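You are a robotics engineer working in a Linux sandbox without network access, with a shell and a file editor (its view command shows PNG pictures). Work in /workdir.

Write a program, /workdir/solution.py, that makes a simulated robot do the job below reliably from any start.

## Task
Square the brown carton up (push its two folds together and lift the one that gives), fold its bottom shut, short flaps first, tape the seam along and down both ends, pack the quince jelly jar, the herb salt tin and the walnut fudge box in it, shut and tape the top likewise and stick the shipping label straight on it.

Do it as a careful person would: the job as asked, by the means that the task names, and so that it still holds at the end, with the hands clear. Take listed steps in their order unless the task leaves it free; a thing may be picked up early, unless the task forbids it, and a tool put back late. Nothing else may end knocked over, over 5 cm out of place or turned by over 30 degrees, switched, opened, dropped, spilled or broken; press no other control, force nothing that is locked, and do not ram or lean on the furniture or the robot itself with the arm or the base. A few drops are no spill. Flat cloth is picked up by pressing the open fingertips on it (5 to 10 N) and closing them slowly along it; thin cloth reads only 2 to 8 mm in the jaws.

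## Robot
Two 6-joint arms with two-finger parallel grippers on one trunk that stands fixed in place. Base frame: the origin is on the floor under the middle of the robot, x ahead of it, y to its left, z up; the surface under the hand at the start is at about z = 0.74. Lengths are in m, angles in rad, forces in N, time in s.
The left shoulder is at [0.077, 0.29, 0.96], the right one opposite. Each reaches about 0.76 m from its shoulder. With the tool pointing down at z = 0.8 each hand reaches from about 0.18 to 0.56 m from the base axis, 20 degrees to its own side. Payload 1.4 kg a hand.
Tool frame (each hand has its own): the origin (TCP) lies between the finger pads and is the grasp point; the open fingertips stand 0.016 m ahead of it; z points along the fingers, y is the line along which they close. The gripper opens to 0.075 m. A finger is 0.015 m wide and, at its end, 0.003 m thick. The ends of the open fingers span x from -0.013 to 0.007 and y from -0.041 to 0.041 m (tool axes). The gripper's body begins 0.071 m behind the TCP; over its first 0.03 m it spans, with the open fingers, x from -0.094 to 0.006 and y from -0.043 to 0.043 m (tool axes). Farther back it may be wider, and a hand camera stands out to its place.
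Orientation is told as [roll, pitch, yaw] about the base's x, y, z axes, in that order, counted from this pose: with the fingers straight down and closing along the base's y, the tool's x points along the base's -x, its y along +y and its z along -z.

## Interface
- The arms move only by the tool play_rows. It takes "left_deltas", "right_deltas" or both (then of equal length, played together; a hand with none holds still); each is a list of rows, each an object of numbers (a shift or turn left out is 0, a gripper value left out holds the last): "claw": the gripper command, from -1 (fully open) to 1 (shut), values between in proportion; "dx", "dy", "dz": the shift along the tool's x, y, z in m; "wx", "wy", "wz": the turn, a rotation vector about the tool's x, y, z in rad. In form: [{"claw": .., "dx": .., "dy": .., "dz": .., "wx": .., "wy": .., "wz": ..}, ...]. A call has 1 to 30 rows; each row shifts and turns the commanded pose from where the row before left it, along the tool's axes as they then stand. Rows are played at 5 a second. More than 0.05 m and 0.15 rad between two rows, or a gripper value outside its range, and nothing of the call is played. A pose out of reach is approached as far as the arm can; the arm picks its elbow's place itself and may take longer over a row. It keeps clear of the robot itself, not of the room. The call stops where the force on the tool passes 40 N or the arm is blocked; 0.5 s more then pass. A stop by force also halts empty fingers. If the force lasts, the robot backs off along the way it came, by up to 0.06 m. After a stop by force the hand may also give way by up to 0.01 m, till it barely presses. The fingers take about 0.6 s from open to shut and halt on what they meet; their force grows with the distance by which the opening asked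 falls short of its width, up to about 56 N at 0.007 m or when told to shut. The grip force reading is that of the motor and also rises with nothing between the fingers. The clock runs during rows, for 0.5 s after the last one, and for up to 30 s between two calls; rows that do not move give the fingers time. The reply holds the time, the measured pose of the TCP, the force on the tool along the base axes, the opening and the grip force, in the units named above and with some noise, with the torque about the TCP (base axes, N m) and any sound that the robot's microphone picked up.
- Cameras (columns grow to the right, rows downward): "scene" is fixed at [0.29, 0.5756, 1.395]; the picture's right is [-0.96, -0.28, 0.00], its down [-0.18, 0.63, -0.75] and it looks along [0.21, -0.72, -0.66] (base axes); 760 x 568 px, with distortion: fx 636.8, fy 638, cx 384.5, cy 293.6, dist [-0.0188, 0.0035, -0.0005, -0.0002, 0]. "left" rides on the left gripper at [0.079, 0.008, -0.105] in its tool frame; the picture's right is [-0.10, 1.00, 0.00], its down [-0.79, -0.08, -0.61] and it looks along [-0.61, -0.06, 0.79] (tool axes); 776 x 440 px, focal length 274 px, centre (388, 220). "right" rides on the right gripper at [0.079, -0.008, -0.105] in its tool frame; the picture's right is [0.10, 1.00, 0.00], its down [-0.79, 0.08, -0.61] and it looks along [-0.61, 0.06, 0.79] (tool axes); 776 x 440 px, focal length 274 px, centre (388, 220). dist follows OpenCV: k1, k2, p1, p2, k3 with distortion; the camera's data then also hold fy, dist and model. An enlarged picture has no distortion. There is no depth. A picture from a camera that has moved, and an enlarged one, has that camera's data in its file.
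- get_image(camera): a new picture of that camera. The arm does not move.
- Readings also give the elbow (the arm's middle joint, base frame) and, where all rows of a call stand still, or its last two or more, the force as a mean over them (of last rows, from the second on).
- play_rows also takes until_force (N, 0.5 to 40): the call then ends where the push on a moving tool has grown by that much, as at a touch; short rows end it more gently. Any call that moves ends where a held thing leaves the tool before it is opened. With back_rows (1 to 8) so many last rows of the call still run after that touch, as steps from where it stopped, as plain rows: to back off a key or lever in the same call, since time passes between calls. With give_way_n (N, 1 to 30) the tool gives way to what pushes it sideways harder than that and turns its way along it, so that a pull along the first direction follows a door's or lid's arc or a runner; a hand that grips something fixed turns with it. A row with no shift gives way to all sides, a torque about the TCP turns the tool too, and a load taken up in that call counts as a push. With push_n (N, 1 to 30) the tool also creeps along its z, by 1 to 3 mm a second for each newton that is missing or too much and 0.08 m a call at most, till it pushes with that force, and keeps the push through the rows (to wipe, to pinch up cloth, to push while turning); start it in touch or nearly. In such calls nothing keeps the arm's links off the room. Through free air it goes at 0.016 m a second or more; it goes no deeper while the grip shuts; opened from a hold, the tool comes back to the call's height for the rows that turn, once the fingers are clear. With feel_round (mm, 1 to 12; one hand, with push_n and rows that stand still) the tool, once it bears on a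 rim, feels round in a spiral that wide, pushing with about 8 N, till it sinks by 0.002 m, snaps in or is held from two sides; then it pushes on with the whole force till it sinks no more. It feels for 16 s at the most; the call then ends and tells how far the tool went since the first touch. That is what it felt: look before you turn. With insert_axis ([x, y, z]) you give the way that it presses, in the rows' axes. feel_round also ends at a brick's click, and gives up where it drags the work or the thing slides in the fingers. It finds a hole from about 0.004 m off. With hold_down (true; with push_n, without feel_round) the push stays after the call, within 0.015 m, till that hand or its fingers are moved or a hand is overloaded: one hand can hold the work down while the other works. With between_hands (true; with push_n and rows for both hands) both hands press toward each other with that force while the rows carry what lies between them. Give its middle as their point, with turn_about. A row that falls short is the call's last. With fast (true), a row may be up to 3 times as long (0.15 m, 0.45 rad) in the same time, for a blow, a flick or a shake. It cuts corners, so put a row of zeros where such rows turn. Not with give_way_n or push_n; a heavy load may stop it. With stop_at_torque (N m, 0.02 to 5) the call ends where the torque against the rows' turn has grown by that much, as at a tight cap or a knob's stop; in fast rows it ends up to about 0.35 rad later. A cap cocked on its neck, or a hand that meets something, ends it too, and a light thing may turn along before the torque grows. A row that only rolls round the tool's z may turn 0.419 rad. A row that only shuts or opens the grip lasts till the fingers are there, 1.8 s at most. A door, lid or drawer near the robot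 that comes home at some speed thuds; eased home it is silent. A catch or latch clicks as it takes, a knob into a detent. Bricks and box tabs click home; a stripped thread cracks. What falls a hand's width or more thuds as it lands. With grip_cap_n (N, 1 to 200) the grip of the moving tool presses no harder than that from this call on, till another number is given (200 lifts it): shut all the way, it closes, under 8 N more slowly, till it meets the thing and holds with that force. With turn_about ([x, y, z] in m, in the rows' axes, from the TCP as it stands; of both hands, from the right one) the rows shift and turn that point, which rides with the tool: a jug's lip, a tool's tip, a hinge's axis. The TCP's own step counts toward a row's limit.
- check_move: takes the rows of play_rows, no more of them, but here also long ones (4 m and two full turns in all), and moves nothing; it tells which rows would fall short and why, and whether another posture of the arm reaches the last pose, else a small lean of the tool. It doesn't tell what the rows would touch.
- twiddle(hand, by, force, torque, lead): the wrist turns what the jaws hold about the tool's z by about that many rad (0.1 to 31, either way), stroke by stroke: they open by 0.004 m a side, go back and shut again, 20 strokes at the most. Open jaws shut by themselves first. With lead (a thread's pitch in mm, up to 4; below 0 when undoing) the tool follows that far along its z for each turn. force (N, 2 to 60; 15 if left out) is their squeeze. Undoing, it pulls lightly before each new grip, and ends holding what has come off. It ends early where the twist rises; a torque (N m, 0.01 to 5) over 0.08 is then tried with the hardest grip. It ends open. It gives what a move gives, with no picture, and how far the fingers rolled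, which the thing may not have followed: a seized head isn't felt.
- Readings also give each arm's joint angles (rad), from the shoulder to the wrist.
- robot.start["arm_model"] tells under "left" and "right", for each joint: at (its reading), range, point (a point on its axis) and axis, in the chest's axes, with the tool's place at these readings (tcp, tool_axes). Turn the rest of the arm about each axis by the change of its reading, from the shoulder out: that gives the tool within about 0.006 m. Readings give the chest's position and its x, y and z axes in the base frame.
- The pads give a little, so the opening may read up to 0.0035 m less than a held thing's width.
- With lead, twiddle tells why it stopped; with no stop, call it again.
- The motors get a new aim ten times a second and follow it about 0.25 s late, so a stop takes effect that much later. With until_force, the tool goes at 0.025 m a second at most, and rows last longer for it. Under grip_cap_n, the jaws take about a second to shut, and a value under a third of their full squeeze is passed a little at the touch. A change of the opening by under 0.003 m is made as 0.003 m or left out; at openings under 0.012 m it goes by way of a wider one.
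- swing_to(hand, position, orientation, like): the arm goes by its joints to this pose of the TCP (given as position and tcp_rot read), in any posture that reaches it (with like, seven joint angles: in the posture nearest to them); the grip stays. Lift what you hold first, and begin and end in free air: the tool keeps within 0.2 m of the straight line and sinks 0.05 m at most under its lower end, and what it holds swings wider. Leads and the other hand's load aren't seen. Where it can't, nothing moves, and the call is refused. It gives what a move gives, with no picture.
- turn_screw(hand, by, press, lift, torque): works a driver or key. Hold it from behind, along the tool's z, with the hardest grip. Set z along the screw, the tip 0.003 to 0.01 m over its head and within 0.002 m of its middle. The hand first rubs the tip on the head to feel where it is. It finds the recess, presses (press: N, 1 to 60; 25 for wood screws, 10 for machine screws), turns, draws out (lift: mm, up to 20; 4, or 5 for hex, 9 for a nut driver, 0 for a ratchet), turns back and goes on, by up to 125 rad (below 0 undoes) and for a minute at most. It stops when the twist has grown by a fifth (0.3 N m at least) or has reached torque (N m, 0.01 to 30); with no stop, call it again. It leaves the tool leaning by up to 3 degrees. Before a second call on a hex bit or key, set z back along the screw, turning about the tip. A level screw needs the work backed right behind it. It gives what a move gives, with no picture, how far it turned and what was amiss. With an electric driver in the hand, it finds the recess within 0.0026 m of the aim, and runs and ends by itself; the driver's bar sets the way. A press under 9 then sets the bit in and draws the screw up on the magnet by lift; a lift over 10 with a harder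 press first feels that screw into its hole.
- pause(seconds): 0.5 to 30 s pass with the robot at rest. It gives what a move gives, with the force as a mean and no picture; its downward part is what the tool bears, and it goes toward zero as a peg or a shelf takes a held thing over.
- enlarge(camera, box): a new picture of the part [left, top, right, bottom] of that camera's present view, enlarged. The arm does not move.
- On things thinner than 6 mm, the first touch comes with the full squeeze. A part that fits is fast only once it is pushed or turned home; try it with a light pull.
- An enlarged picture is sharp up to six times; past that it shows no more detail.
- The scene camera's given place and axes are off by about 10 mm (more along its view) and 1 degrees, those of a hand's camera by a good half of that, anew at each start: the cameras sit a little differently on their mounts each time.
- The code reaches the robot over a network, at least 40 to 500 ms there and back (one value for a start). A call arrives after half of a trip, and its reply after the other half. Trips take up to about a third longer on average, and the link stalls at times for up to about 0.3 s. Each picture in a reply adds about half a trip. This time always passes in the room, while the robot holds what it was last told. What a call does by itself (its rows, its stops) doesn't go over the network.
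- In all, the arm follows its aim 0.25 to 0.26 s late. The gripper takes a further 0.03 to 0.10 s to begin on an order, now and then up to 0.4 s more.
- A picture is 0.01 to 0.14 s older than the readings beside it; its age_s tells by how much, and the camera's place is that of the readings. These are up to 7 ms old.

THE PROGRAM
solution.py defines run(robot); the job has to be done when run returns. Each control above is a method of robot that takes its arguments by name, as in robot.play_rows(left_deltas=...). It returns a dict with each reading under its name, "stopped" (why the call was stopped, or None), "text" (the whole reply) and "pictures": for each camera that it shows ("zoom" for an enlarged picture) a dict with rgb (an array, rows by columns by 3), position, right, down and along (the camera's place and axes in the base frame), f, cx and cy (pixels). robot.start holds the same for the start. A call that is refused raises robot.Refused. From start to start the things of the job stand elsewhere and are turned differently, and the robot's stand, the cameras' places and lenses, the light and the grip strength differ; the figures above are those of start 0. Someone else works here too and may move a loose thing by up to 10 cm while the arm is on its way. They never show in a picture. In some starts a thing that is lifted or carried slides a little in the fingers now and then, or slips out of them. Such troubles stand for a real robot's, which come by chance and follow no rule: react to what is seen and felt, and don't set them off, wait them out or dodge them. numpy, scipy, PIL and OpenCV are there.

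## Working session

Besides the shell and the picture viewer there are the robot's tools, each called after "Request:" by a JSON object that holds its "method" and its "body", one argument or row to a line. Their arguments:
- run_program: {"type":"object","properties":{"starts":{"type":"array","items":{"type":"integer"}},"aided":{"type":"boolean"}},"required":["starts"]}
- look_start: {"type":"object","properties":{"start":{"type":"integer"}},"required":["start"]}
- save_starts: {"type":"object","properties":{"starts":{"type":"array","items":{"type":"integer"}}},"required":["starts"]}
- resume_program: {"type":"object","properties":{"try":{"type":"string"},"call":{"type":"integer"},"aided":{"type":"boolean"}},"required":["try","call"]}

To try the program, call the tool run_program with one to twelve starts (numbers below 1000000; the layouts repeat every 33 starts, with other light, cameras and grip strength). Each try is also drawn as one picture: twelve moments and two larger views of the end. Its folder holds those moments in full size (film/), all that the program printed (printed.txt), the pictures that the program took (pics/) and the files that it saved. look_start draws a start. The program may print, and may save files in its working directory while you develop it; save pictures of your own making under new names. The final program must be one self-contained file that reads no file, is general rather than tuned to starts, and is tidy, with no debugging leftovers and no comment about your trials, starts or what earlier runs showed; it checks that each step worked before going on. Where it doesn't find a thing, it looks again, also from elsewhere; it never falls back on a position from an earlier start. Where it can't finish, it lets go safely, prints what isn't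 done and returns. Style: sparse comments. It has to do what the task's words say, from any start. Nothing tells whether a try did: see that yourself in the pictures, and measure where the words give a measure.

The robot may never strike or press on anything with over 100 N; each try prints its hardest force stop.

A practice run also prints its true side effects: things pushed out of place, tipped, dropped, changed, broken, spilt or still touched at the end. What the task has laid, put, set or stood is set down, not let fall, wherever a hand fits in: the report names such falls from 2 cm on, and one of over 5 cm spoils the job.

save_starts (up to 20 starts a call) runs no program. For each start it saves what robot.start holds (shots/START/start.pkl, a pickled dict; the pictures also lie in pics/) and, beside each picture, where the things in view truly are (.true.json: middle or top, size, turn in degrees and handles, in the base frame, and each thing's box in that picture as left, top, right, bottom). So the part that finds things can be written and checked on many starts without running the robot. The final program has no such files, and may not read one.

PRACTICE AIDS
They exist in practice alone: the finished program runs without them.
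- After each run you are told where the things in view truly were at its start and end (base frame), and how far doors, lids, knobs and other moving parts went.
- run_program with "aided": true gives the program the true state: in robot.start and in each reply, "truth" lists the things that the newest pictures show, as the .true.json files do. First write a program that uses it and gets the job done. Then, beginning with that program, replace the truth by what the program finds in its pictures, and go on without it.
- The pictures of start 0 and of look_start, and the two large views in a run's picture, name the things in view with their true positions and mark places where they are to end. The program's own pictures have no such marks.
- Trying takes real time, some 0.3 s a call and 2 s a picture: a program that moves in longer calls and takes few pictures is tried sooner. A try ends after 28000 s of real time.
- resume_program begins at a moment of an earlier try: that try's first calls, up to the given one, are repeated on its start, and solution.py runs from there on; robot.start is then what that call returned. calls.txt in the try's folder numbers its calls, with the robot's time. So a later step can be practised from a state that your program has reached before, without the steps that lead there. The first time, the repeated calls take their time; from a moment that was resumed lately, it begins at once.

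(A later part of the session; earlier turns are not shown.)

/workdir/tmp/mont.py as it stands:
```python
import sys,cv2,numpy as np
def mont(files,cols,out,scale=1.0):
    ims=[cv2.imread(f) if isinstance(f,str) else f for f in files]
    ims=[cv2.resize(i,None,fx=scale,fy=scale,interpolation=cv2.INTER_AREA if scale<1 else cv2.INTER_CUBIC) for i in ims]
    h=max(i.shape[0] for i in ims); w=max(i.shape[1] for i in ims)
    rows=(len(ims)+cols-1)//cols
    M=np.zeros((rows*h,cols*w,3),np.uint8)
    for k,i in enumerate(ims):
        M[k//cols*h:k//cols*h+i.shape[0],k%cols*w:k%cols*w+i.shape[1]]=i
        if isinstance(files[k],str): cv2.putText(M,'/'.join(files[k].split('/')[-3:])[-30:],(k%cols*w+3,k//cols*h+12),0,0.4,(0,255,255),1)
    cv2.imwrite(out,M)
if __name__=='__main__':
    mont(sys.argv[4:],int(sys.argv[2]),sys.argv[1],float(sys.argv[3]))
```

View /workdir/tmp/a.png

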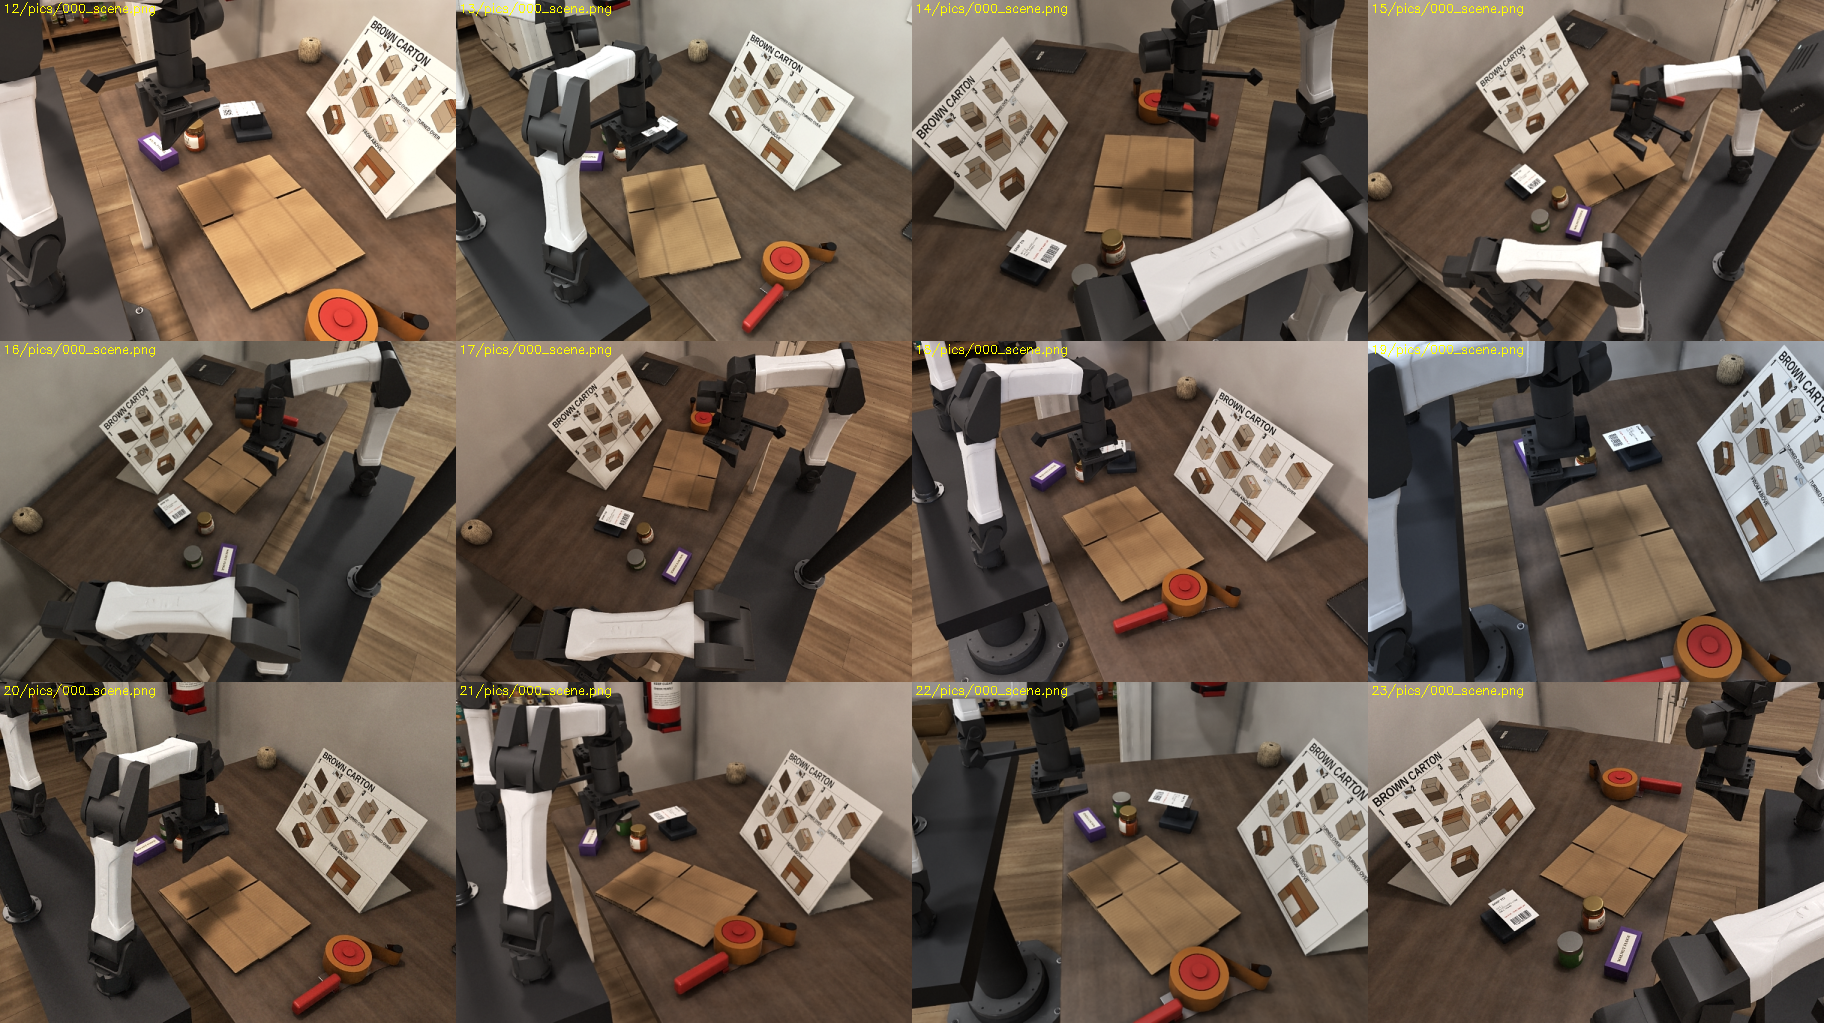

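View /workdir/tmp/b.png

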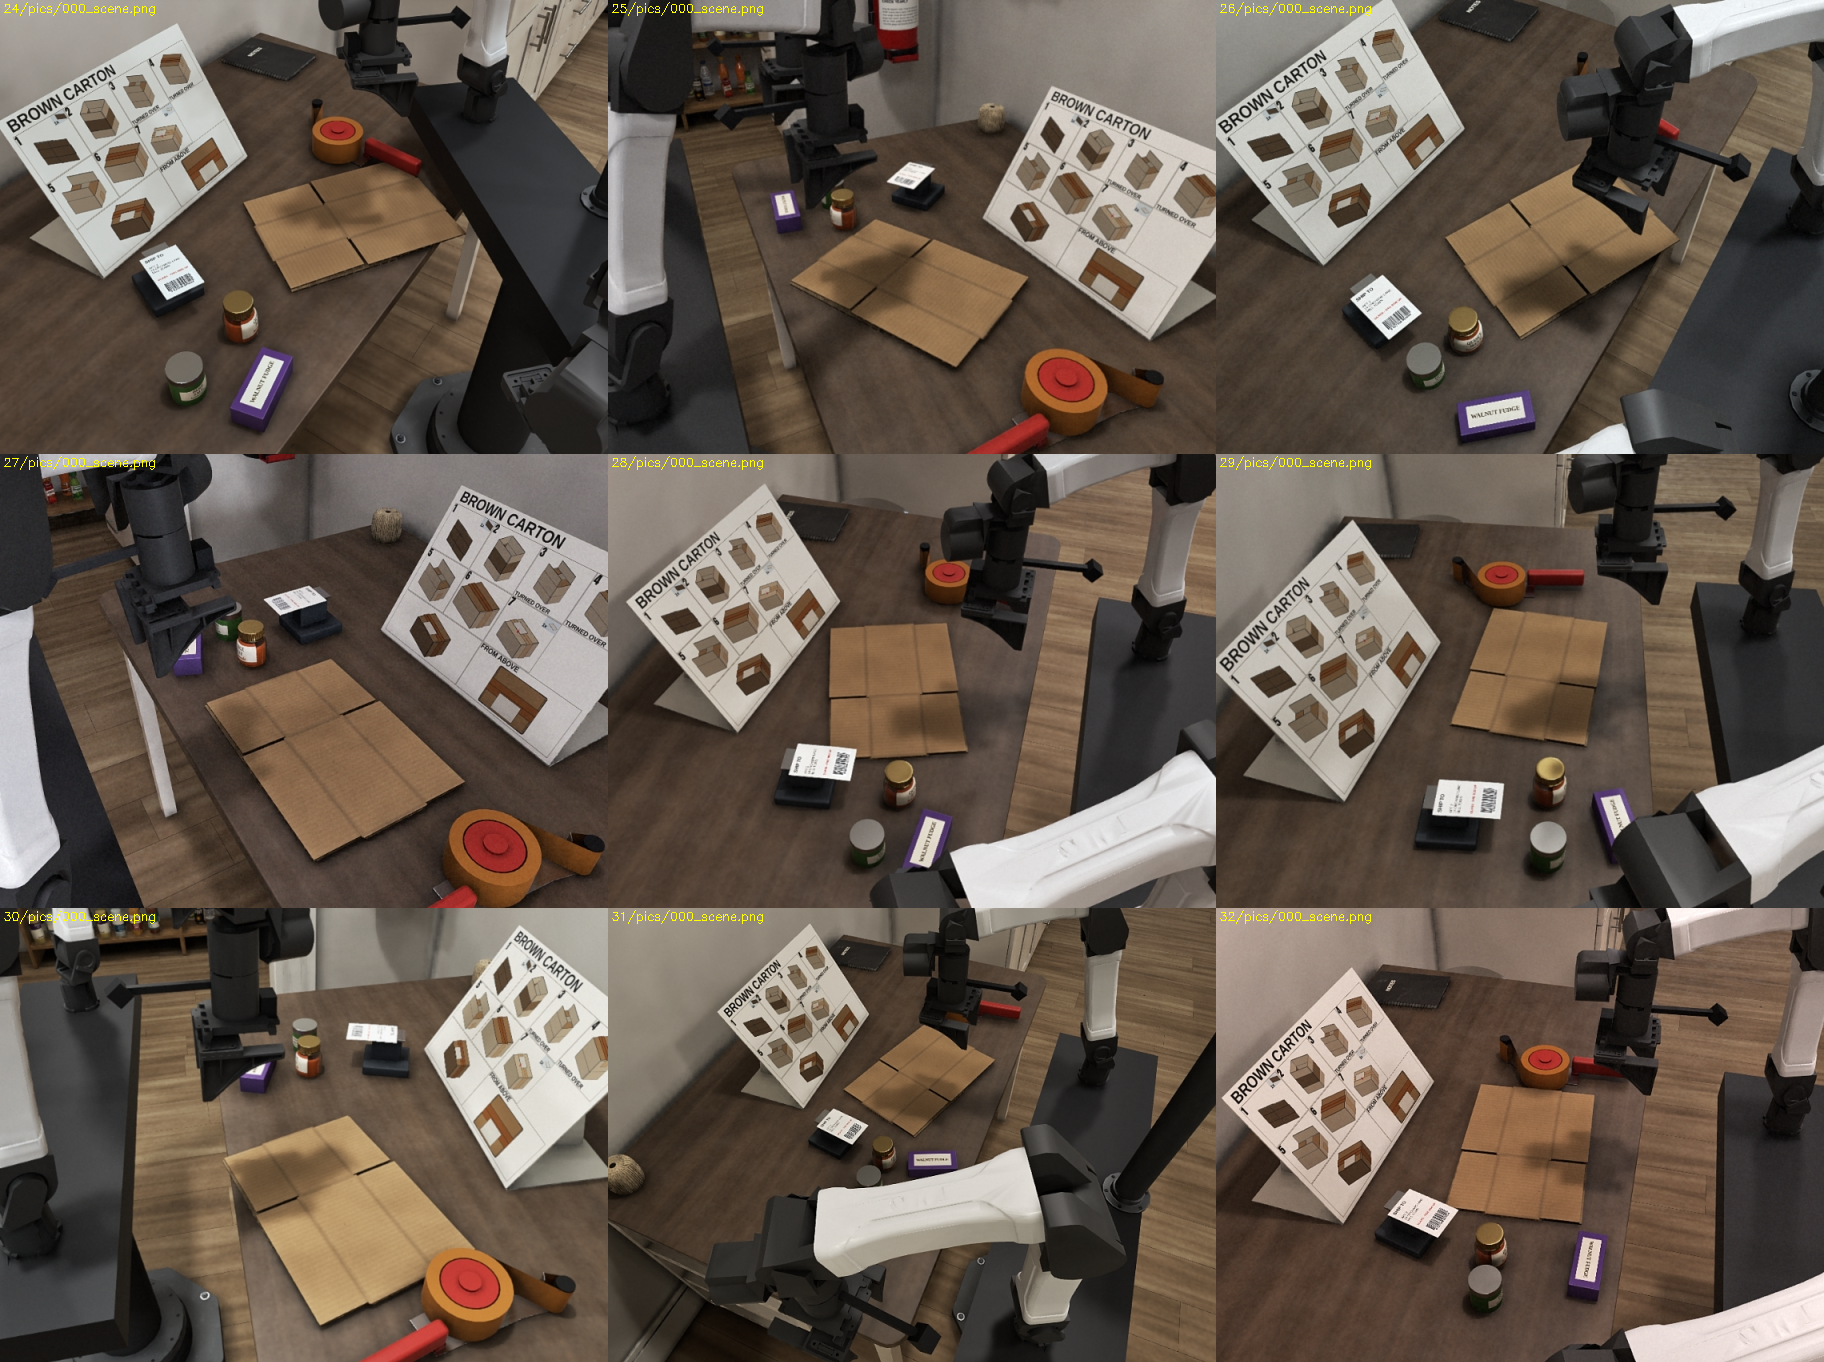

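Request:
{"method": "run_program", "body": {
  "starts": [2],
  "aided": true
}}

```text
start 2: the program ran to its end; ended at 2 s after 6 calls; force stops 0; side effects: none; picture: runs/003_start2/film.png
truly, at the start (base frame, m): brown carton middle [0.441, -0.183, 0.742], turned -95.0 degrees; quince jelly jar middle [0.452, 0.032, 0.777], turned -88.0 degrees; brown carton inside top [0.394, -0.178, 0.816], turned -95.0 degrees; herb salt tin middle [0.469, 0.134, 0.77], turned -97.0 degrees; walnut fudge box middle [0.365, 0.072, 0.758], turned -101.0 degrees; shipping label middle [0.55, 0.042, 0.815], turned -82.0 degrees; brown carton back bottom flap middle [0.337, -0.319, 0.751], turned to 0.0 degrees (shut 90.0, open 0.0); brown carton front bottom flap middle [0.351, -0.174, 0.742], turned to 0.0 degrees (shut 90.0, open 0.0); brown carton left bottom flap middle [0.358, -0.142, 0.748], turned to 0.0 degrees (shut 90.0, open 0.0); brown carton right bottom flap middle [0.338, -0.351, 0.744], turned to -0.0 degrees (shut 90.0, open 0.0); brown carton back wall middle [0.427, -0.327, 0.751], turned to 178.0 degrees (shut 90.0, open 0.0); brown carton left wall middle [0.444, -0.15, 0.748], turned to 2.0 degrees (shut 90.0, open 0.0); brown carton right wall middle [0.424, -0.36, 0.744], turned to 2.0 degrees (shut 90.0, open 0.0); brown carton back top flap middle [0.517, -0.335, 0.751], turned to 0.0 degrees (shut 90.0, open 0.0); brown carton front top flap middle [0.53, -0.191, 0.742], turned to 0.0 degrees (shut 90.0, open 0.0); brown carton left top flap middle [0.529, -0.158, 0.748], turned to 0.0 degrees (shut 90.0, open 0.0)
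truly, at the end (base frame, m): brown carton middle [0.441, -0.183, 0.742], turned -95.0 degrees; quince jelly jar middle [0.452, 0.032, 0.777], turned -88.0 degrees; brown carton inside top [0.394, -0.178, 0.816], turned -95.0 degrees; herb salt tin middle [0.469, 0.134, 0.77], turned -97.0 degrees; walnut fudge box middle [0.365, 0.072, 0.758], turned -101.0 degrees; shipping label middle [0.55, 0.042, 0.815], turned -82.0 degrees; brown carton back bottom flap middle [0.337, -0.319, 0.751], turned to 0.0 degrees (shut 90.0, open 0.0); brown carton front bottom flap middle [0.351, -0.174, 0.742], turned to 0.0 degrees (shut 90.0, open 0.0); brown carton left bottom flap middle [0.358, -0.142, 0.748], turned to 0.0 degrees (shut 90.0, open 0.0); brown carton right bottom flap middle [0.338, -0.351, 0.744], turned to -0.0 degrees (shut 90.0, open 0.0); brown carton back wall middle [0.427, -0.327, 0.751], turned to 178.0 degrees (shut 90.0, open 0.0); brown carton left wall middle [0.444, -0.15, 0.748], turned to 2.0 degrees (shut 90.0, open 0.0); brown carton right wall middle [0.424, -0.36, 0.744], turned to 2.0 degrees (shut 90.0, open 0.0); brown carton back top flap middle [0.517, -0.335, 0.751], turned to 0.0 degrees (shut 90.0, open 0.0); brown carton front top flap middle [0.53, -0.191, 0.742], turned to 0.0 degrees (shut 90.0, open 0.0); brown carton left top flap middle [0.529, -0.158, 0.748], turned to 0.0 degrees (shut 90.0, open 0.0)
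truly, parts that move: brown carton back bottom flap turns from 90 (shut) to 0 (open) degrees: 0 at the start, 0 to 0 on the way, 0 at the end; brown carton front bottom flap turns from 90 (shut) to 0 (open) degrees: 0 at the start, 0 to 0 on the way, 0 at the end; brown carton left bottom flap turns from 90 (shut) to 0 (open) degrees: 0 at the start, 0 to 0 on the way, 0 at the end; brown carton right bottom flap turns from 90 (shut) to 0 (open) degrees: -0 at the start, -0 to -0 on the way, -0 at the end; brown carton back wall turns from 90 (shut) to 0 (open) degrees: 178 at the start, 178 to 178 on the way, 178 at the end; brown carton left wall turns from 90 (shut) to 0 (open) degrees: 2 at the start, 2 to 2 on the way, 2 at the end; brown carton right wall turns from 90 (shut) to 0 (open) degrees: 2 at the start, 2 to 2 on the way, 2 at the end; brown carton back top flap turns from 90 (shut) to 0 (open) degrees: 0 at the start, 0 to 0 on the way, 0 at the end
lt': 0, 'foot_top_z': [0.74, 0.776]}
{'name': 'shipping label', 'centre': [0.55, 0.042, 0.815], 'size': [0.064, 0.1, 0.0], 'yaw': -82.0, 'tilt': 0, 'foot_top_z': [0.814, 0.816]}
{'name': 'brown carton back bottom flap', 'centre': [0.337, -0.319, 0.751], 'handles': [[0.306, -0.35, 0.751]], 'moves': 'turns', 'axis': [-0.09, -1.0, 0.0], 'pivot': [0.374, -0.322, 0.751], 'now': 0.0, 'shut_open': [90.0, 0.0]}
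{'name': 'brown carton front bottom flap', 'centre': [0.351, -0.174, 0.742], 'handles': [[0.326, -0.138, 0.742]], 'moves': 'turns', 'axis': [0.09, 1.0, 0.0], 'pivot': [0.388, -0.178, 0.742], 'now': 0.0, 'shut_open': [90.0, 0.0]}
{'name': 'brown carton left bottom flap', 'centre': [0.358, -0.142, 0.748], 'handles': [[0.327, -0.163, 0.749]], 'moves': 'turns', 'axis': [-0.09, -1.0, 0.03], 'pivot': [0.395, -0.146, 0.748], 'now': 0.0, 'shut_open': [90.0, 0.0]}
{'name': 'brown carton right bottom flap', 'centre': [0.338, -0.351, 0.744], 'handles': [[0.312, -0.326, 0.743]], 'moves': 'turns', 'axis': [0.09, 1.0, -0.03], 'pivot': [0.375, -0.355, 0.744], 'now': -0.0, 'shut_open': [90.0, 0.0]}
{'name': 'brown carton back wall', 'centre': [0.427, -0.327, 0.751], 'moves': 'turns', 'axis': [-1.0, 0.09, 0.0], 'pivot': [0.417, -0.431, 0.749], 'now': 178.0, 'shut_open': [90.0, 0.0]}
{'name': 'brown carton left wall', 'centre': [0.444, -0.15, 0.748], 'moves': 'turns', 'axis': [-1.0, 0.09, 0.0], 'pivot': [0.437, -0.222, 0.749], 'now': 2.0, 'shut_open': [90.0, 0.0]}
{'name': 'brown carton right wall', 'centre': [0.424, -0.36, 0.744], 'moves': 'turns', 'axis': [-1.0, 0.09, 0.0], 'pivot': [0.431, -0.287, 0.743], 'now': 2.0, 'shut_open': [90.0, 0.0]}
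{'name': 'brown carton back top flap', 'centre': [0.517, -0.335, 0.751], 'handles': [[0.545, -0.338, 0.751]], 'moves': 'turns', 'axis': [0.09, 1.0, 0.0], 'pivot': [0.48, -0.332, 0.751], 'now': 0.0, 'shut_open': [90.0, 0.0]}
{'name': 'brown carton front top flap', 'centre': [0.53, -0.191, 0.742], 'handles': [[0.559, -0.194, 0.742]], 'moves': 'turns', 'axis': [-0.09, -1.0, 0.0], 'pivot': [0.493, -0.188, 0.742], 'now': 0.0, 'shut_open': [90.0, 0.0]}
{'name': 'brown carton left top flap', 'centre': [0.529, -0.158, 0.748], 'handles': [[0.558, -0.161, 0.748]], 'moves': 'turns', 'axis': [0.09, 1.0, -0.03], 'pivot': [0.493, -0.155, 0.748], 'now': 0.0, 'shut_open': [90.0, 0.0]}
1.53 times; it has an f, cx and cy of its own dict_keys(['stopped', 'text', '1.53 times; it has an f, cx and cy of its own', 'truth', 'pictures']) dict_keys(['zoom'])
```

```bash
cd /workdir; ls -R runs/003_start2; head -c 2500 runs/003_start2/printed.txt; cat runs/003_start2/calls.txt; python3 -c "
import cv2,glob
for f in sorted(glob.glob('runs/003_start2/pics/*.png')): print(f,cv2.imread(f).shape)"; python3 tmp/mont.py tmp/a.png 3 0.85 runs/003_start2/pics/*zoom*.png
```

```text
runs/003_start2:
calls.txt
film
film.png
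pics
printed.txt
solution.py

runs/003_start2/film:
00_0s.png
01_0s.png
02_0s.png
03_0s.png
04_0s.png
05_0s.png
06_2s.png
07_2s.png
08_2s.png
09_2s.png
10_2s.png
11_2s.png

runs/003_start2/pics:
000_left.json
000_left.png
000_right.json
000_right.png
000_scene.json
000_scene.png
001_zoom.json
001_zoom.png
002_zoom.json
002_zoom.png
003_zoom.json
003_zoom.png
004_zoom.json
004_zoom.png
005_zoom.json
005_zoom.png
006_zoom.json
006_zoom.png
['Refused', 'start']
dict_keys(['stopped', 'text', 'time', 'left_position', 'left_tcp_rot', 'left_force', 'left_moment', 'left_width', 'left_grip_force', 'left_joint angles', 'left_elbow', 'right_position', 'right_tcp_rot', 'right_force', 'right_moment', 'right_width', 'right_grip_force', 'right_joint angles', 'right_elbow', 'chest position', 'chest axes', 'truth', 'pictures', 'arm_model'])
{'name': 'brown carton', 'centre': [0.441, -0.183, 0.742], 'size': [0.21, 0.106, 0.004], 'yaw': -95.0, 'tilt': 0, 'foot_top_z': [0.74, 0.743]}
{'name': 'quince jelly jar', 'centre': [0.452, 0.032, 0.777], 'size': [0.054, 0.054, 0.075], 'yaw': -88.0, 'tilt': 0, 'foot_top_z': [0.74, 0.815]}
{'name': 'brown carton inside', 'top': [0.394, -0.178, 0.816], 'size': [0.198, 0.133], 'yaw': -95.0}
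{'name': 'herb salt tin', 'centre': [0.469, 0.134, 0.77], 'size': [0.052, 0.052, 0.06], 'yaw': -97.0, 'tilt': 0, 'foot_top_z': [0.74, 0.8]}
{'name': 'walnut fudge box', 'centre': [0.365, 0.072, 0.758], 'size': [0.11, 0.05, 0.036], 'yaw': -101.0, 'tilt': 0, 'foot_top_z': [0.74, 0.776]}
{'name': 'shipping label', 'centre': [0.55, 0.042, 0.815], 'size': [0.064, 0.1, 0.0], 'yaw': -82.0, 'tilt': 0, 'foot_top_z': [0.814, 0.816]}
{'name': 'brown carton back bottom flap', 'centre': [0.337, -0.319, 0.751], 'handles': [[0.306, -0.35, 0.751]], 'moves': 'turns', 'axis': [-0.09, -1.0, 0.0], 'pivot': [0.374, -0.322, 0.751], 'now': 0.0, 'shut_open': [90.0, 0.0]}
{'name': 'brown carton front bottom flap', 'centre': [0.351, -0.174, 0.742], 'handles': [[0.326, -0.138, 0.742]], 'moves': 'turns', 'axis': [0.09, 1.0, 0.0], 'pivot': [0.388, -0.178, 0.742], 'now': 0.0, 'shut_open': [90.0, 0.0]}
{'name': 'brown carton left bottom flap', 'centre': [0.358, -0.142, 0.748], 'handles': [[0.327, -0.163, 0.749]], 'moves': 'turns', 'axis': [-0.09, -1.0, 0.03], 'pivot': [0.395, -0.146, 0.748], 'now': 0.0, 'shut_open': [90.0, 0.0]}
{'name': 'brown carton right bottom flap', 'centre': [0.338, -0.351, 0.744], 'handles': [[0.312, -0.326, 0.743]], 'moves': 'turns', 'axis': [0.09, 1.0, -0.03], 'pivot': [0.375, -0.355, 0.744], 'now': -0.0, 'shut_open': [90.0, 0.0]}
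{'name': 'brown carton back wall', 'centre': [0.427, -0.327, 0.751], 'moves': 'turns', 'axis': [-1.0, 0.09, 0.0], 'pivot': [0.417, -0.431, 0.749], 'now': 178.0, 'shut_open': [90.0, 0.0]}
{'name': 'brown carton left wall', 'centre': [0.444, -0.15, 0.748], 'moves': 'turns', 'axis': [-1.0, 0.09, 0.0], 'pivot': [0.437, -0.222, 0.749], 'now': 2.0, 'shut_open': [90.0, 0.1 0.1 s enlarge
2 0.4 s enlarge
3 0.7 s enlarge
4 1.1 s enlarge
5 1.4 s enlarge
6 1.7 s enlarge
runs/003_start2/pics/000_left.png (440, 776, 3)
runs/003_start2/pics/000_right.png (440, 776, 3)
runs/003_start2/pics/000_scene.png (568, 760, 3)
runs/003_start2/pics/001_zoom.png (568, 760, 3)
runs/003_start2/pics/002_zoom.png (568, 760, 3)
runs/003_start2/pics/003_zoom.png (568, 760, 3)
runs/003_start2/pics/004_zoom.png (568, 760, 3)
runs/003_start2/pics/005_zoom.png (568, 760, 3)
runs/003_start2/pics/006_zoom.png (568, 760, 3)
```

View /workdir/tmp/a.png

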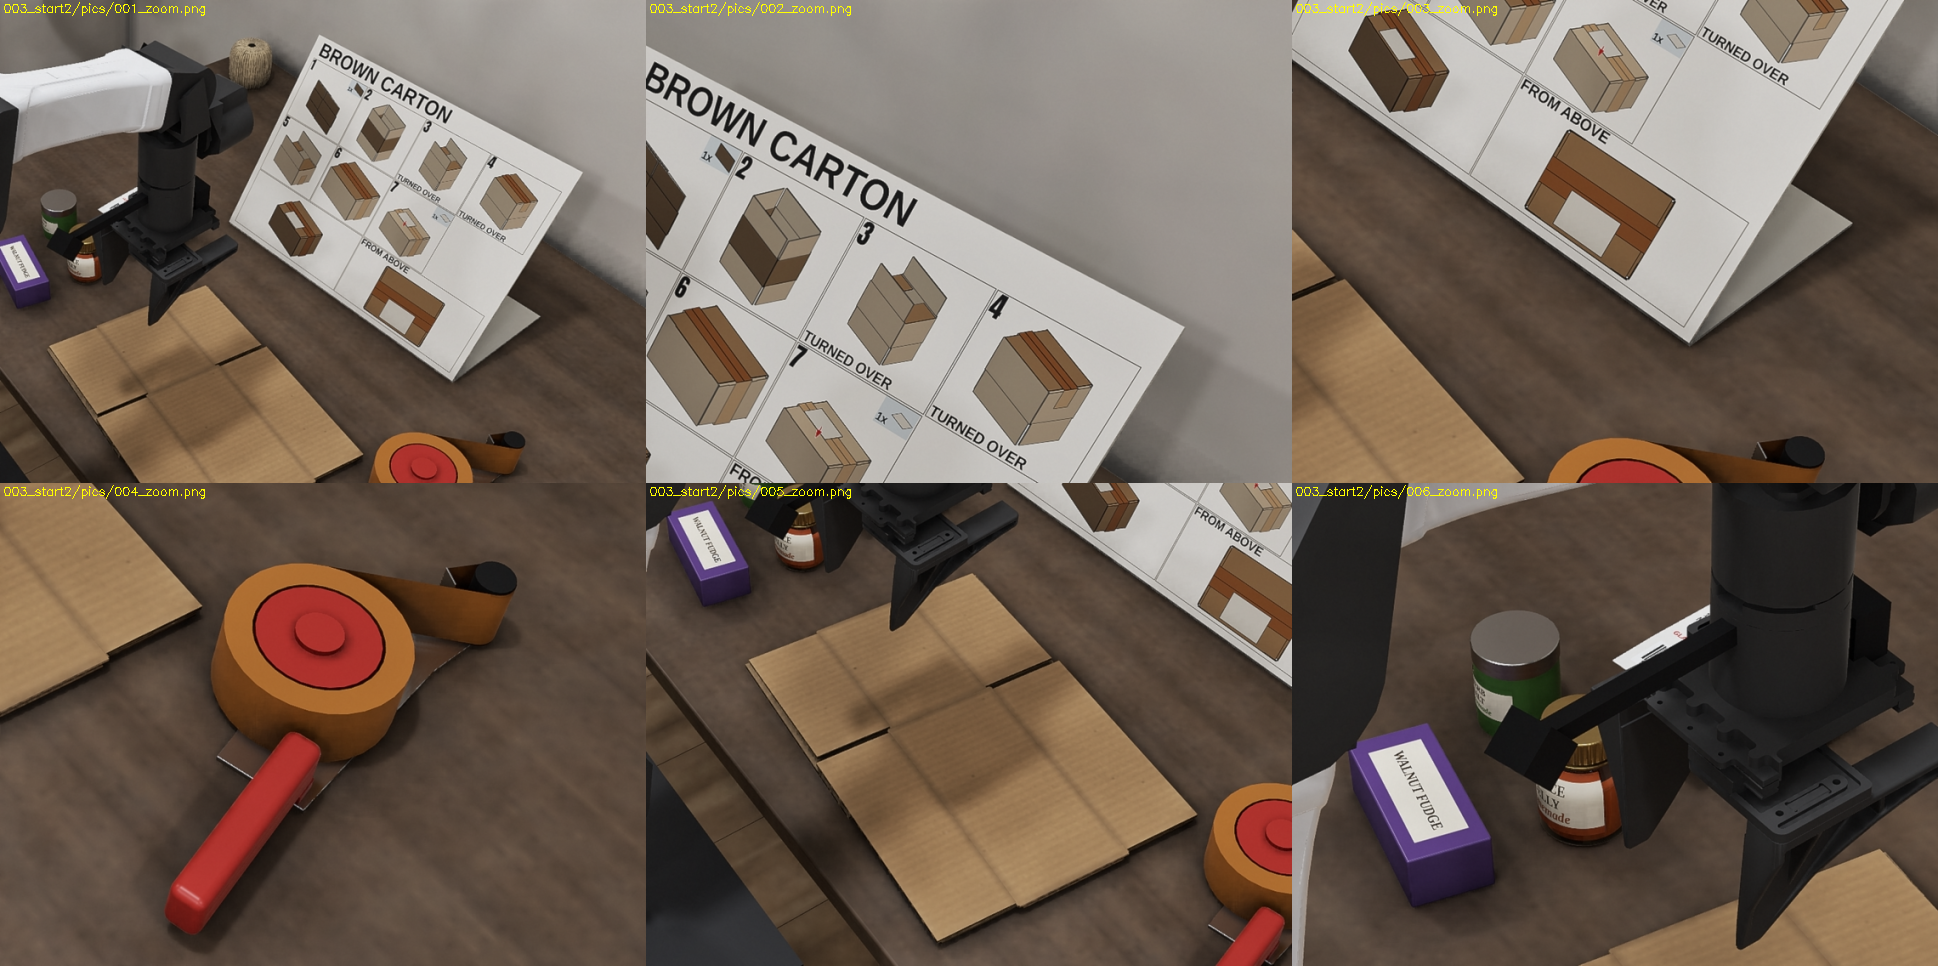

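```bash
cd /workdir
python3 - <<'E'
import pickle,numpy as np
np.set_printoptions(precision=4,suppress=True,linewidth=200)
for s in range(33):
    d=pickle.load(open(f'/workdir/shots/{s}/start.pkl','rb'))
    m=d['arm_model']
    sc=d['pictures']['scene']
    print(s,d['left_position'],d['right_position'],d['chest position'],m['left']['point'][0],m['right']['point'][0],'| scene',sc['position'],sc['f'],sc['rgb'].shape[:2],'|',d['pictures']['left']['f'],d['pictures']['left']['rgb'].shape[:2], d['pictures']['right']['f'], 'dist' in d['pictures']['left'])
E
cat > solution.py <<'E'
import numpy as np, os, time
def run(robot):
    print(os.getcwd(), os.listdir('.')[:10], os.cpu_count())
    def show(tag,r):
        print(tag, r['time'], r['right_position'], r['right_tcp_rot'], r['right_force'], r['right_width'], r['stopped'], list(r.get('pictures',{})), len(r.get('truth',[])))
    show('start',robot.start)
    t=time.time()
    r=robot.play_rows(right_deltas=[{'dx':-0.02}]*5); show('fwd .1',r); print(r['text'], time.time()-t)
    for i in range(3):
        r=robot.play_rows(right_deltas=[{}]); show('zero',r)
    for i in range(5):
        r=robot.play_rows(right_deltas=[{'dz':0.002}]); show('dz2',r)
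    for i in range(5):
        r=robot.play_rows(right_deltas=[{'dz':-0.002}]); show('-dz2',r)
    r=robot.play_rows(right_deltas=[{'dx':0.02}]*5); show('back .1',r)
    r=robot.check_move(right_deltas=[{'dx':-0.5}]); print(r['text'])
    t=time.time()
    r=robot.pause(seconds=10); show('pause',r); print(time.time()-t)
    t=time.time()
    r=robot.get_image(camera='right'); print(r['text'], r.keys(), time.time()-t)
    r=robot.swing_to(hand='right',position=[0.35,-0.2,0.95],orientation=[0,-0.5,0]); show('swing',r); print(r['text'])
E
```

```text
0 [0.3046, 0.1314, 0.9764] [0.2998, -0.1429, 0.9761] [0.0001, -0.0, 0.9601] [0.06, 0.3, -0.0409] [0.06, -0.3, -0.0409] | scene [0.29   0.5756 1.395 ] 636.8 (568, 760) | 273.9 (440, 776) 273.9 False
1 [0.326, 0.2256, 0.9761] [0.2644, -0.0867, 1.0294] [0.0001, 0.0001, 0.96] [0.06, 0.3, -0.0409] [0.06, -0.3, -0.0409] | scene [ 0.2407 -0.682   1.3579] 647.1 (568, 760) | 273.9 (440, 776) 273.9 False
2 [0.286, 0.4279, 0.9724] [0.3396, -0.2472, 0.976] [0.0, -0.0002, 0.9601] [0.06, 0.3, -0.0409] [0.06, -0.3, -0.0409] | scene [-0.0801 -0.8754  1.6827] 760.5 (568, 760) | 273.9 (440, 776) 273.9 False
3 [0.3119, 0.1133, 0.9768] [0.298, -0.15, 0.976] [0.0, -0.0001, 0.9601] [0.06, 0.3, -0.0409] [0.06, -0.3, -0.0409] | scene [ 0.1991 -0.7743  1.4222] 682.1 (568, 760) | 273.9 (440, 776) 273.9 False
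4 [0.2701, 0.0458, 1.0053] [0.3246, -0.3003, 0.9752] [-0.0, -0.0002, 0.9601] [0.06, 0.3, -0.0409] [0.06, -0.3, -0.0409] | scene [0.3548 0.4124 1.5025] 683.9 (568, 760) | 273.9 (440, 776) 273.9 False
5 [0.2793, 0.4352, 0.9748] [0.3428, -0.1984, 0.9756] [0.0001, -0.0, 0.9599] [0.06, 0.3, -0.0409] [0.06, -0.3, -0.0409] | scene [0.1617 0.7189 1.9359] 742.6 (568, 760) | 273.9 (440, 776) 273.9 False
6 [0.328, 0.2196, 0.9763] [0.3121, -0.1156, 0.9763] [0.0001, 0.0, 0.96] [0.06, 0.3, -0.0409] [0.06, -0.3, -0.0409] | scene [ 0.0462 -0.7953  1.6389] 760.5 (568, 760) | 273.9 (440, 776) 273.9 False
7 [0.313, 0.1238, 0.9758] [0.3397, -0.1996, 0.9766] [-0.0001, 0.0, 0.96] [0.06, 0.3, -0.0409] [0.06, -0.3, -0.0409] | scene [ 0.218  -0.6962  1.5172] 760.5 (568, 760) | 273.9 (440, 776) 273.9 False
8 [0.3452, 0.2533, 0.9768] [0.2718, -0.0298, 0.9771] [-0.0001, 0.0001, 0.9598] [0.06, 0.3, -0.0409] [0.06, -0.3, -0.0409] | scene [0.0591 0.5863 1.3232] 659.6 (568, 760) | 273.9 (440, 776) 273.9 False
9 [0.2513, 0.4745, 0.973] [0.2644, -0.0747, 0.9758] [0.0001, -0.0, 0.96] [0.06, 0.3, -0.0409] [0.06, -0.3, -0.0409] | scene [ 0.1242 -0.6641  1.389 ] 686.2 (568, 760) | 273.9 (440, 776) 273.9 False
10 [0.3103, 0.1187, 0.978] [0.3038, -0.1341, 0.9775] [-0.0001, 0.0001, 0.96] [0.06, 0.3, -0.0409] [0.06, -0.3, -0.0409] | scene [ 0.1662 -0.757   1.4585] 724.4 (568, 760) | 273.9 (440, 776) 273.9 False
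11 [0.2732, 0.4477, 1.0221] [0.2905, -0.1624, 1.0044] [0.0001, -0.0001, 0.9599] [0.06, 0.3, -0.0409] [0.06, -0.3, -0.0409] | scene [0.38   0.6542 1.5805] 760.5 (568, 760) | 273.9 (440, 776) 273.9 False
12 [0.2777, 0.4385, 1.0039] [0.2981, -0.1484, 0.9764] [0.0001, 0.0001, 0.96] [0.06, 0.3, -0.0409] [0.06, -0.3, -0.0409] | scene [ 0.1775 -0.7198  1.3784] 668.5 (568, 760) | 273.9 (440, 776) 273.9 False
13 [0.3019, 0.1378, 0.9775] [0.3008, -0.1405, 0.9771] [-0.0, -0.0, 0.9598] [0.06, 0.3, -0.0409] [0.06, -0.3, -0.0409] | scene [-0.0603 -0.8306  1.6841] 760.5 (568, 760) | 273.9 (440, 776) 273.9 False
14 [0.2512, 0.4721, 0.9745] [0.3096, -0.1256, 0.9759] [0.0, 0.0001, 0.9601] [0.06, 0.3, -0.0409] [0.06, -0.3, -0.0409] | scene [0.2247 0.646  1.5798] 760.5 (568, 760) | 273.9 (440, 776) 273.9 False
15 [0.2727, 0.4503, 1.0129] [0.3045, -0.1458, 0.9786] [0.0, -0.0001, 0.9598] [0.06, 0.3, -0.0409] [0.06, -0.3, -0.0409] | scene [-0.0178  0.6086  1.9833] 736.2 (568, 760) | 273.9 (440, 776) 273.9 False
16 [0.2876, 0.4271, 0.973] [0.2896, -0.1651, 0.9755] [-0.0001, -0.0, 0.9599] [0.06, 0.3, -0.0409] [0.06, -0.3, -0.0409] | scene [0.0892 0.436  1.6403] 523.1 (568, 760) | 273.9 (440, 776) 273.9 False
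17 [0.2789, 0.439, 0.9739] [0.2784, -0.1829, 1.0074] [0.0, -0.0001, 0.96] [0.06, 0.3, -0.0409] [0.06, -0.3, -0.0409] | scene [0.1154 0.4115 1.6793] 498.2 (568, 760) | 273.9 (440, 776) 273.9 False
18 [0.293, 0.4104, 0.975] [0.3282, -0.2177, 0.9759] [-0.0001, 0.0001, 0.96] [0.06, 0.3, -0.0409] [0.06, -0.3, -0.0409] | scene [ 0.1019 -1.0636  1.6895] 760.5 (568, 760) | 273.9 (440, 776) 273.9 False
19 [0.3331, 0.2118, 0.9762] [0.3183, -0.0984, 0.9768] [-0.0001, -0.0003, 0.9599] [0.06, 0.3, -0.0409] [0.06, -0.3, -0.0409] | scene [ 0.3102 -0.5806  1.4754] 691.8 (568, 760) | 273.9 (440, 776) 273.9 False
20 [0.2559, 0.4726, 0.9726] [0.3095, -0.121, 0.9761] [-0.0001, 0.0001, 0.96] [0.06, 0.3, -0.0409] [0.06, -0.3, -0.0409] | scene [-0.0485 -0.8648  1.6535] 760.5 (568, 760) | 273.9 (440, 776) 273.9 False
21 [0.3274, 0.2201, 0.9766] [0.2698, -0.05, 0.9774] [-0.0001, -0.0001, 0.96] [0.06, 0.3, -0.0409] [0.06, -0.3, -0.0409] | scene [ 0.0428 -0.9562  1.4939] 760.5 (568, 760) | 273.9 (440, 776) 273.9 False
22 [0.2771, 0.4449, 1.0248] [0.306, -0.1292, 0.9759] [-0.0, 0.0, 0.9598] [0.06, 0.3, -0.0409] [0.06, -0.3, -0.0409] | scene [ 0.4202 -0.7698  1.4183] 625.0 (568, 760) | 273.9 (440, 776) 273.9 False
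23 [0.2625, 0.462, 0.9741] [0.2505, -0.1096, 1.0164] [0.0001, -0.0001, 0.96] [0.06, 0.3, -0.0409] [0.06, -0.3, -0.0409] | scene [0.3389 0.6997 1.5685] 760.5 (568, 760) | 273.9 (440, 776) 273.9 False
24 [0.2696, 0.4494, 0.9723] [0.2885, -0.1648, 1.0046] [0.0, -0.0001, 0.9601] [0.06, 0.3, -0.0409] [0.06, -0.3, -0.0409] | scene [0.6071 0.651  1.5009] 760.5 (568, 760) | 273.9 (440, 776) 273.9 False
25 [0.3381, 0.2017, 0.9765] [0.3161, -0.1021, 0.977] [0.0003, -0.0001, 0.96] [0.06, 0.3, -0.0409] [0.06, -0.3, -0.0409] | scene [ 0.1864 -0.7731  1.3484] 648.0 (568, 760) | 273.9 (440, 776) 273.9 False
26 [0.2435, 0.4859, 0.9722] [0.2635, -0.0722, 0.9999] [0.0001, 0.0001, 0.96] [0.06, 0.3, -0.0409] [0.06, -0.3, -0.0409] | scene [0.1196 0.4918 1.6588] 760.5 (568, 760) | 273.9 (440, 776) 273.9 False
27 [0.3131, 0.2403, 1.0305] [0.2683, -0.0514, 0.978] [-0.0001, -0.0001, 0.9601] [0.06, 0.3, -0.0409] [0.06, -0.3, -0.0409] | scene [ 0.1473 -0.612   1.3801] 705.0 (568, 760) | 273.9 (440, 776) 273.9 False
28 [0.2698, 0.453, 0.9782] [0.295, -0.1532, 0.9769] [0.0001, -0.0002, 0.9602] [0.06, 0.3, -0.0409] [0.06, -0.3, -0.0409] | scene [0.2808 0.5999 1.6034] 760.5 (568, 760) | 273.9 (440, 776) 273.9 False
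29 [0.2764, 0.4354, 0.9717] [0.2869, -0.1683, 1.0262] [-0.0001, 0.0001, 0.96] [0.06, 0.3, -0.0409] [0.06, -0.3, -0.0409] | scene [0.4052 0.6409 1.5671] 760.5 (568, 760) | 273.9 (440, 776) 273.9 False
30 [0.2674, 0.4514, 0.9731] [0.2896, -0.1662, 0.9768] [0.0, 0.0, 0.9601] [0.06, 0.3, -0.0409] [0.06, -0.3, -0.0409] | scene [ 0.2951 -0.7753  1.3884] 665.0 (568, 760) | 273.9 (440, 776) 273.9 False
31 [0.2846, 0.4236, 0.9759] [0.3429, -0.1995, 0.976] [-0.0001, -0.0002, 0.9601] [0.06, 0.3, -0.0409] [0.06, -0.3, -0.0409] | scene [0.1549 0.5444 1.5831] 537.6 (568, 760) | 273.9 (440, 776) 273.9 False
32 [0.2868, 0.4288, 0.9742] [0.3149, -0.2391, 0.9756] [-0.0001, -0.0, 0.9601] [0.06, 0.3, -0.0409] [0.06, -0.3, -0.0409] | scene [0.3412 0.5979 1.609 ] 760.5 (568, 760) | 273.9 (440, 776) 273.9 False
```

Request:
{"method": "run_program", "body": {
  "starts": [3],
  "aided": true
}}

```text
start 3: the program ran to its end; ended at 28 s after 19 calls; force stops 0; side effects: none; picture: runs/004_start3/film.png
truly, at the start (base frame, m): brown carton middle [0.445, -0.167, 0.742], turned -90.0 degrees; quince jelly jar middle [0.446, 0.01, 0.777], turned -90.0 degrees; brown carton inside top [0.398, -0.167, 0.816], turned -90.0 degrees; herb salt tin middle [0.446, 0.11, 0.77], turned -90.0 degrees; walnut fudge box middle [0.317, 0.093, 0.758], turned 64.0 degrees; shipping label middle [0.559, 0.05, 0.815], turned -90.0 degrees; brown carton left bottom flap middle [0.359, -0.135, 0.748], turned to 0.0 degrees (shut 90.0, open 0.0); brown carton front bottom flap middle [0.355, -0.167, 0.742], turned to 0.0 degrees (shut 90.0, open 0.0); brown carton left wall middle [0.445, -0.135, 0.748], turned to 2.0 degrees (shut 90.0, open 0.0); brown carton back bottom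 flap middle [0.355, -0.312, 0.751], turned to 0.0 degrees (shut 90.0, open 0.0); brown carton right bottom flap middle [0.359, -0.345, 0.744], turned to -0.0 degrees (shut 90.0, open 0.0); brown carton back wall middle [0.445, -0.312, 0.751], turned to 178.0 degrees (shut 90.0, open 0.0); brown carton left top flap middle [0.532, -0.135, 0.748], turned to 0.0 degrees (shut 90.0, open 0.0); brown carton front top flap middle [0.536, -0.167, 0.742], turned to 0.0 degrees (shut 90.0, open 0.0); brown carton right wall middle [0.445, -0.345, 0.744], turned to 2.0 degrees (shut 90.0, open 0.0); label stand middle [0.589, 0.05, 0.777], turned -90.0 degrees
truly, at the end (base frame, m): brown carton middle [0.445, -0.167, 0.742], turned -90.0 degrees; quince jelly jar middle [0.446, 0.01, 0.777], turned -90.0 degrees; brown carton inside top [0.398, -0.167, 0.816], turned -90.0 degrees; herb salt tin middle [0.446, 0.11, 0.77], turned -90.0 degrees; walnut fudge box middle [0.317, 0.093, 0.758], turned 64.0 degrees; shipping label middle [0.559, 0.05, 0.815], turned -90.0 degrees; brown carton front bottom flap middle [0.355, -0.167, 0.742], turned to 0.0 degrees (shut 90.0, open 0.0); brown carton left bottom flap middle [0.359, -0.135, 0.748], turned to 0.0 degrees (shut 90.0, open 0.0); brown carton back bottom flap middle [0.355, -0.312, 0.751], turned to 0.0 degrees (shut 90.0, open 0.0); brown carton left wall middle [0.445, -0.135, 0.748], turned to 2.0 degrees (shut 90.0, open 0.0); brown carton back wall middle [0.445, -0.312, 0.751], turned to 178.0 degrees (shut 90.0, open 0.0); brown carton right bottom flap middle [0.359, -0.345, 0.744], turned to -0.0 degrees (shut 90.0, open 0.0); brown carton right wall middle [0.445, -0.345, 0.744], turned to 2.0 degrees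 (shut 90.0, open 0.0); brown carton left top flap middle [0.532, -0.135, 0.748], turned to 0.0 degrees (shut 90.0, open 0.0); brown carton front top flap middle [0.536, -0.167, 0.742], turned to 0.0 degrees (shut 90.0, open 0.0); brown carton back top flap middle [0.535, -0.312, 0.751], turned to 0.0 degrees (shut 90.0, open 0.0)
truly, parts that move: brown carton left bottom flap turns from 90 (shut) to 0 (open) degrees: 0 at the start, 0 to 0 on the way, 0 at the end; brown carton front bottom flap turns from 90 (shut) to 0 (open) degrees: 0 at the start, 0 to 0 on the way, 0 at the end; brown carton left wall turns from 90 (shut) to 0 (open) degrees: 2 at the start, 2 to 2 on the way, 2 at the end; brown carton back bottom flap turns from 90 (shut) to 0 (open) degrees: 0 at the start, 0 to 0 on the way, 0 at the end; brown carton right bottom flap turns from 90 (shut) to 0 (open) degrees: -0 at the start, -0 to -0 on the way, -0 at the end; brown carton back wall turns from 90 (shut) to 0 (open) degrees: 178 at the start, 178 to 178 on the way, 178 at the end; brown carton left top flap turns from 90 (shut) to 0 (open) degrees: 0 at the start, 0 to 0 on the way, 0 at the end; brown carton front top flap turns from 90 (shut) to 0 (open) degrees: 0 at the start, 0 to 0 on the way, 0 at the end
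0.9601]
chest axes: [[1.0, 0.0, 0.0], [0.0, 1.0, 0.0], [0.0, 0.0, 1.0]] 1.0561602115631104
zero 2.6 [0.3964, -0.1488, 0.9779] [0.012, -0.012, 0.0] [-6.5, -1.9, -3.1] 0.075 None [] 16
zero 3.5 [0.3965, -0.1488, 0.978] [0.012, -0.012, 0.0] [-5.8, -1.7, -3.1] 0.075 None [] 16
zero 4.4 [0.3966, -0.1488, 0.978] [0.012, -0.012, 0.0] [-6.1, -1.3, -2.5] 0.075 None [] 16
dz2 5.3 [0.3968, -0.1488, 0.9779] [0.012, -0.012, 0.0] [-4.5, -1.7, -1.7] 0.075 None [] 16
dz2 6.2 [0.3968, -0.1487, 0.978] [0.012, -0.014, 0.0] [-2.9, -1.0, -1.0] 0.075 None [] 16
dz2 7.1 [0.3968, -0.1486, 0.9779] [0.012, -0.014, 0.0] [-0.2, 0.1, 0.9] 0.075 None [] 16
dz2 8.0 [0.3968, -0.1487, 0.9754] [0.012, -0.012, 0.0] [-0.7, 1.0, 1.9] 0.075 None [] 16
dz2 9.0 [0.398, -0.1482, 0.975] [0.014, -0.017, 0.0] [0.9, 1.6, 2.4] 0.075 None [] 16
-dz2 9.9 [0.3973, -0.1486, 0.9735] [0.012, -0.014, 0.0] [-1.4, -0.2, -0.1] 0.075 None [] 16
-dz2 10.8 [0.3971, -0.1485, 0.9735] [0.012, -0.012, 0.0] [-3.4, -0.2, -1.9] 0.075 None [] 16
-dz2 11.8 [0.3968, -0.1487, 0.9737] [0.012, -0.011, 0.0] [-4.7, -1.1, -1.5] 0.075 None [] 16
-dz2 12.7 [0.3963, -0.1488, 0.9751] [0.01, -0.009, 0.0] [-5.9, -1.6, -2.9] 0.075 None [] 16
-dz2 13.6 [0.3972, -0.1485, 0.9793] [0.014, -0.016, 0.0] [-5.3, -2.7, -2.3] 0.075 None [] 16
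back .1 15.3 [0.298, -0.1512, 0.9749] [0.0, 0.021, 0.014] [3.7, 0.8, 2.8] 0.075 None [] 16
right hand would fall short: row 1 (row 1: joint 4 at its end (1 is at the shoulder); short by 0.37 m and 0.0 rad; no clear posture reaches the last pose from here)
pause 26.2 [0.2982, -0.1503, 0.9735] [0.002, 0.016, 0.007] [3.2, 1.4, 1.2] 0.075 None [] 16
6.659541368484497
taken dict_keys(['stopped', 'text', 'taken', 'truth', 'pictures']) 0.9802117347717285
swing 27.7 [0.335, -0.1979, 0.9458] [0.003, -0.417, -0.005] [2.0, 1.1, 0.9] 0.075 None [] 16
time: 27.7
left_position: [0.3119, 0.1131, 0.9769]
left_tcp_rot: [-0.014, 0.002, -0.01]
left_force: [0.5, 0.0, -0.4]
left_moment: [0.0, 0.03, 0.01]
left_width: 0.075
left_grip_force: 0.0
left_joint angles: [0.559, 0.295, 0.0, 1.499, 1.342, 1.559, 0.548]
left_elbow: [0.1419, 0.249, 1.2129]
right_position: [0.335, -0.1979, 0.9458]
right_tcp_rot: [0.003, -0.417, -0.005]
right_force: [2.0, 1.1, 0.9]
right_moment: [0.01, 0.1, 0.02]
right_width: 0.075
right_grip_force: 0.1
right_joint angles: [0.389, -0.112, 0.0, 2.073, 0.791, 1.724, 0.363]
right_elbow: [0.0511, -0.304, 1.2221]
chest position: [0.0, -0.0001, 0.9601]
chest axes: [[1.0, 0.0, 0.0], [0.0, 1.0, 0.0], [0.0, 0.0, 1.0]]
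```

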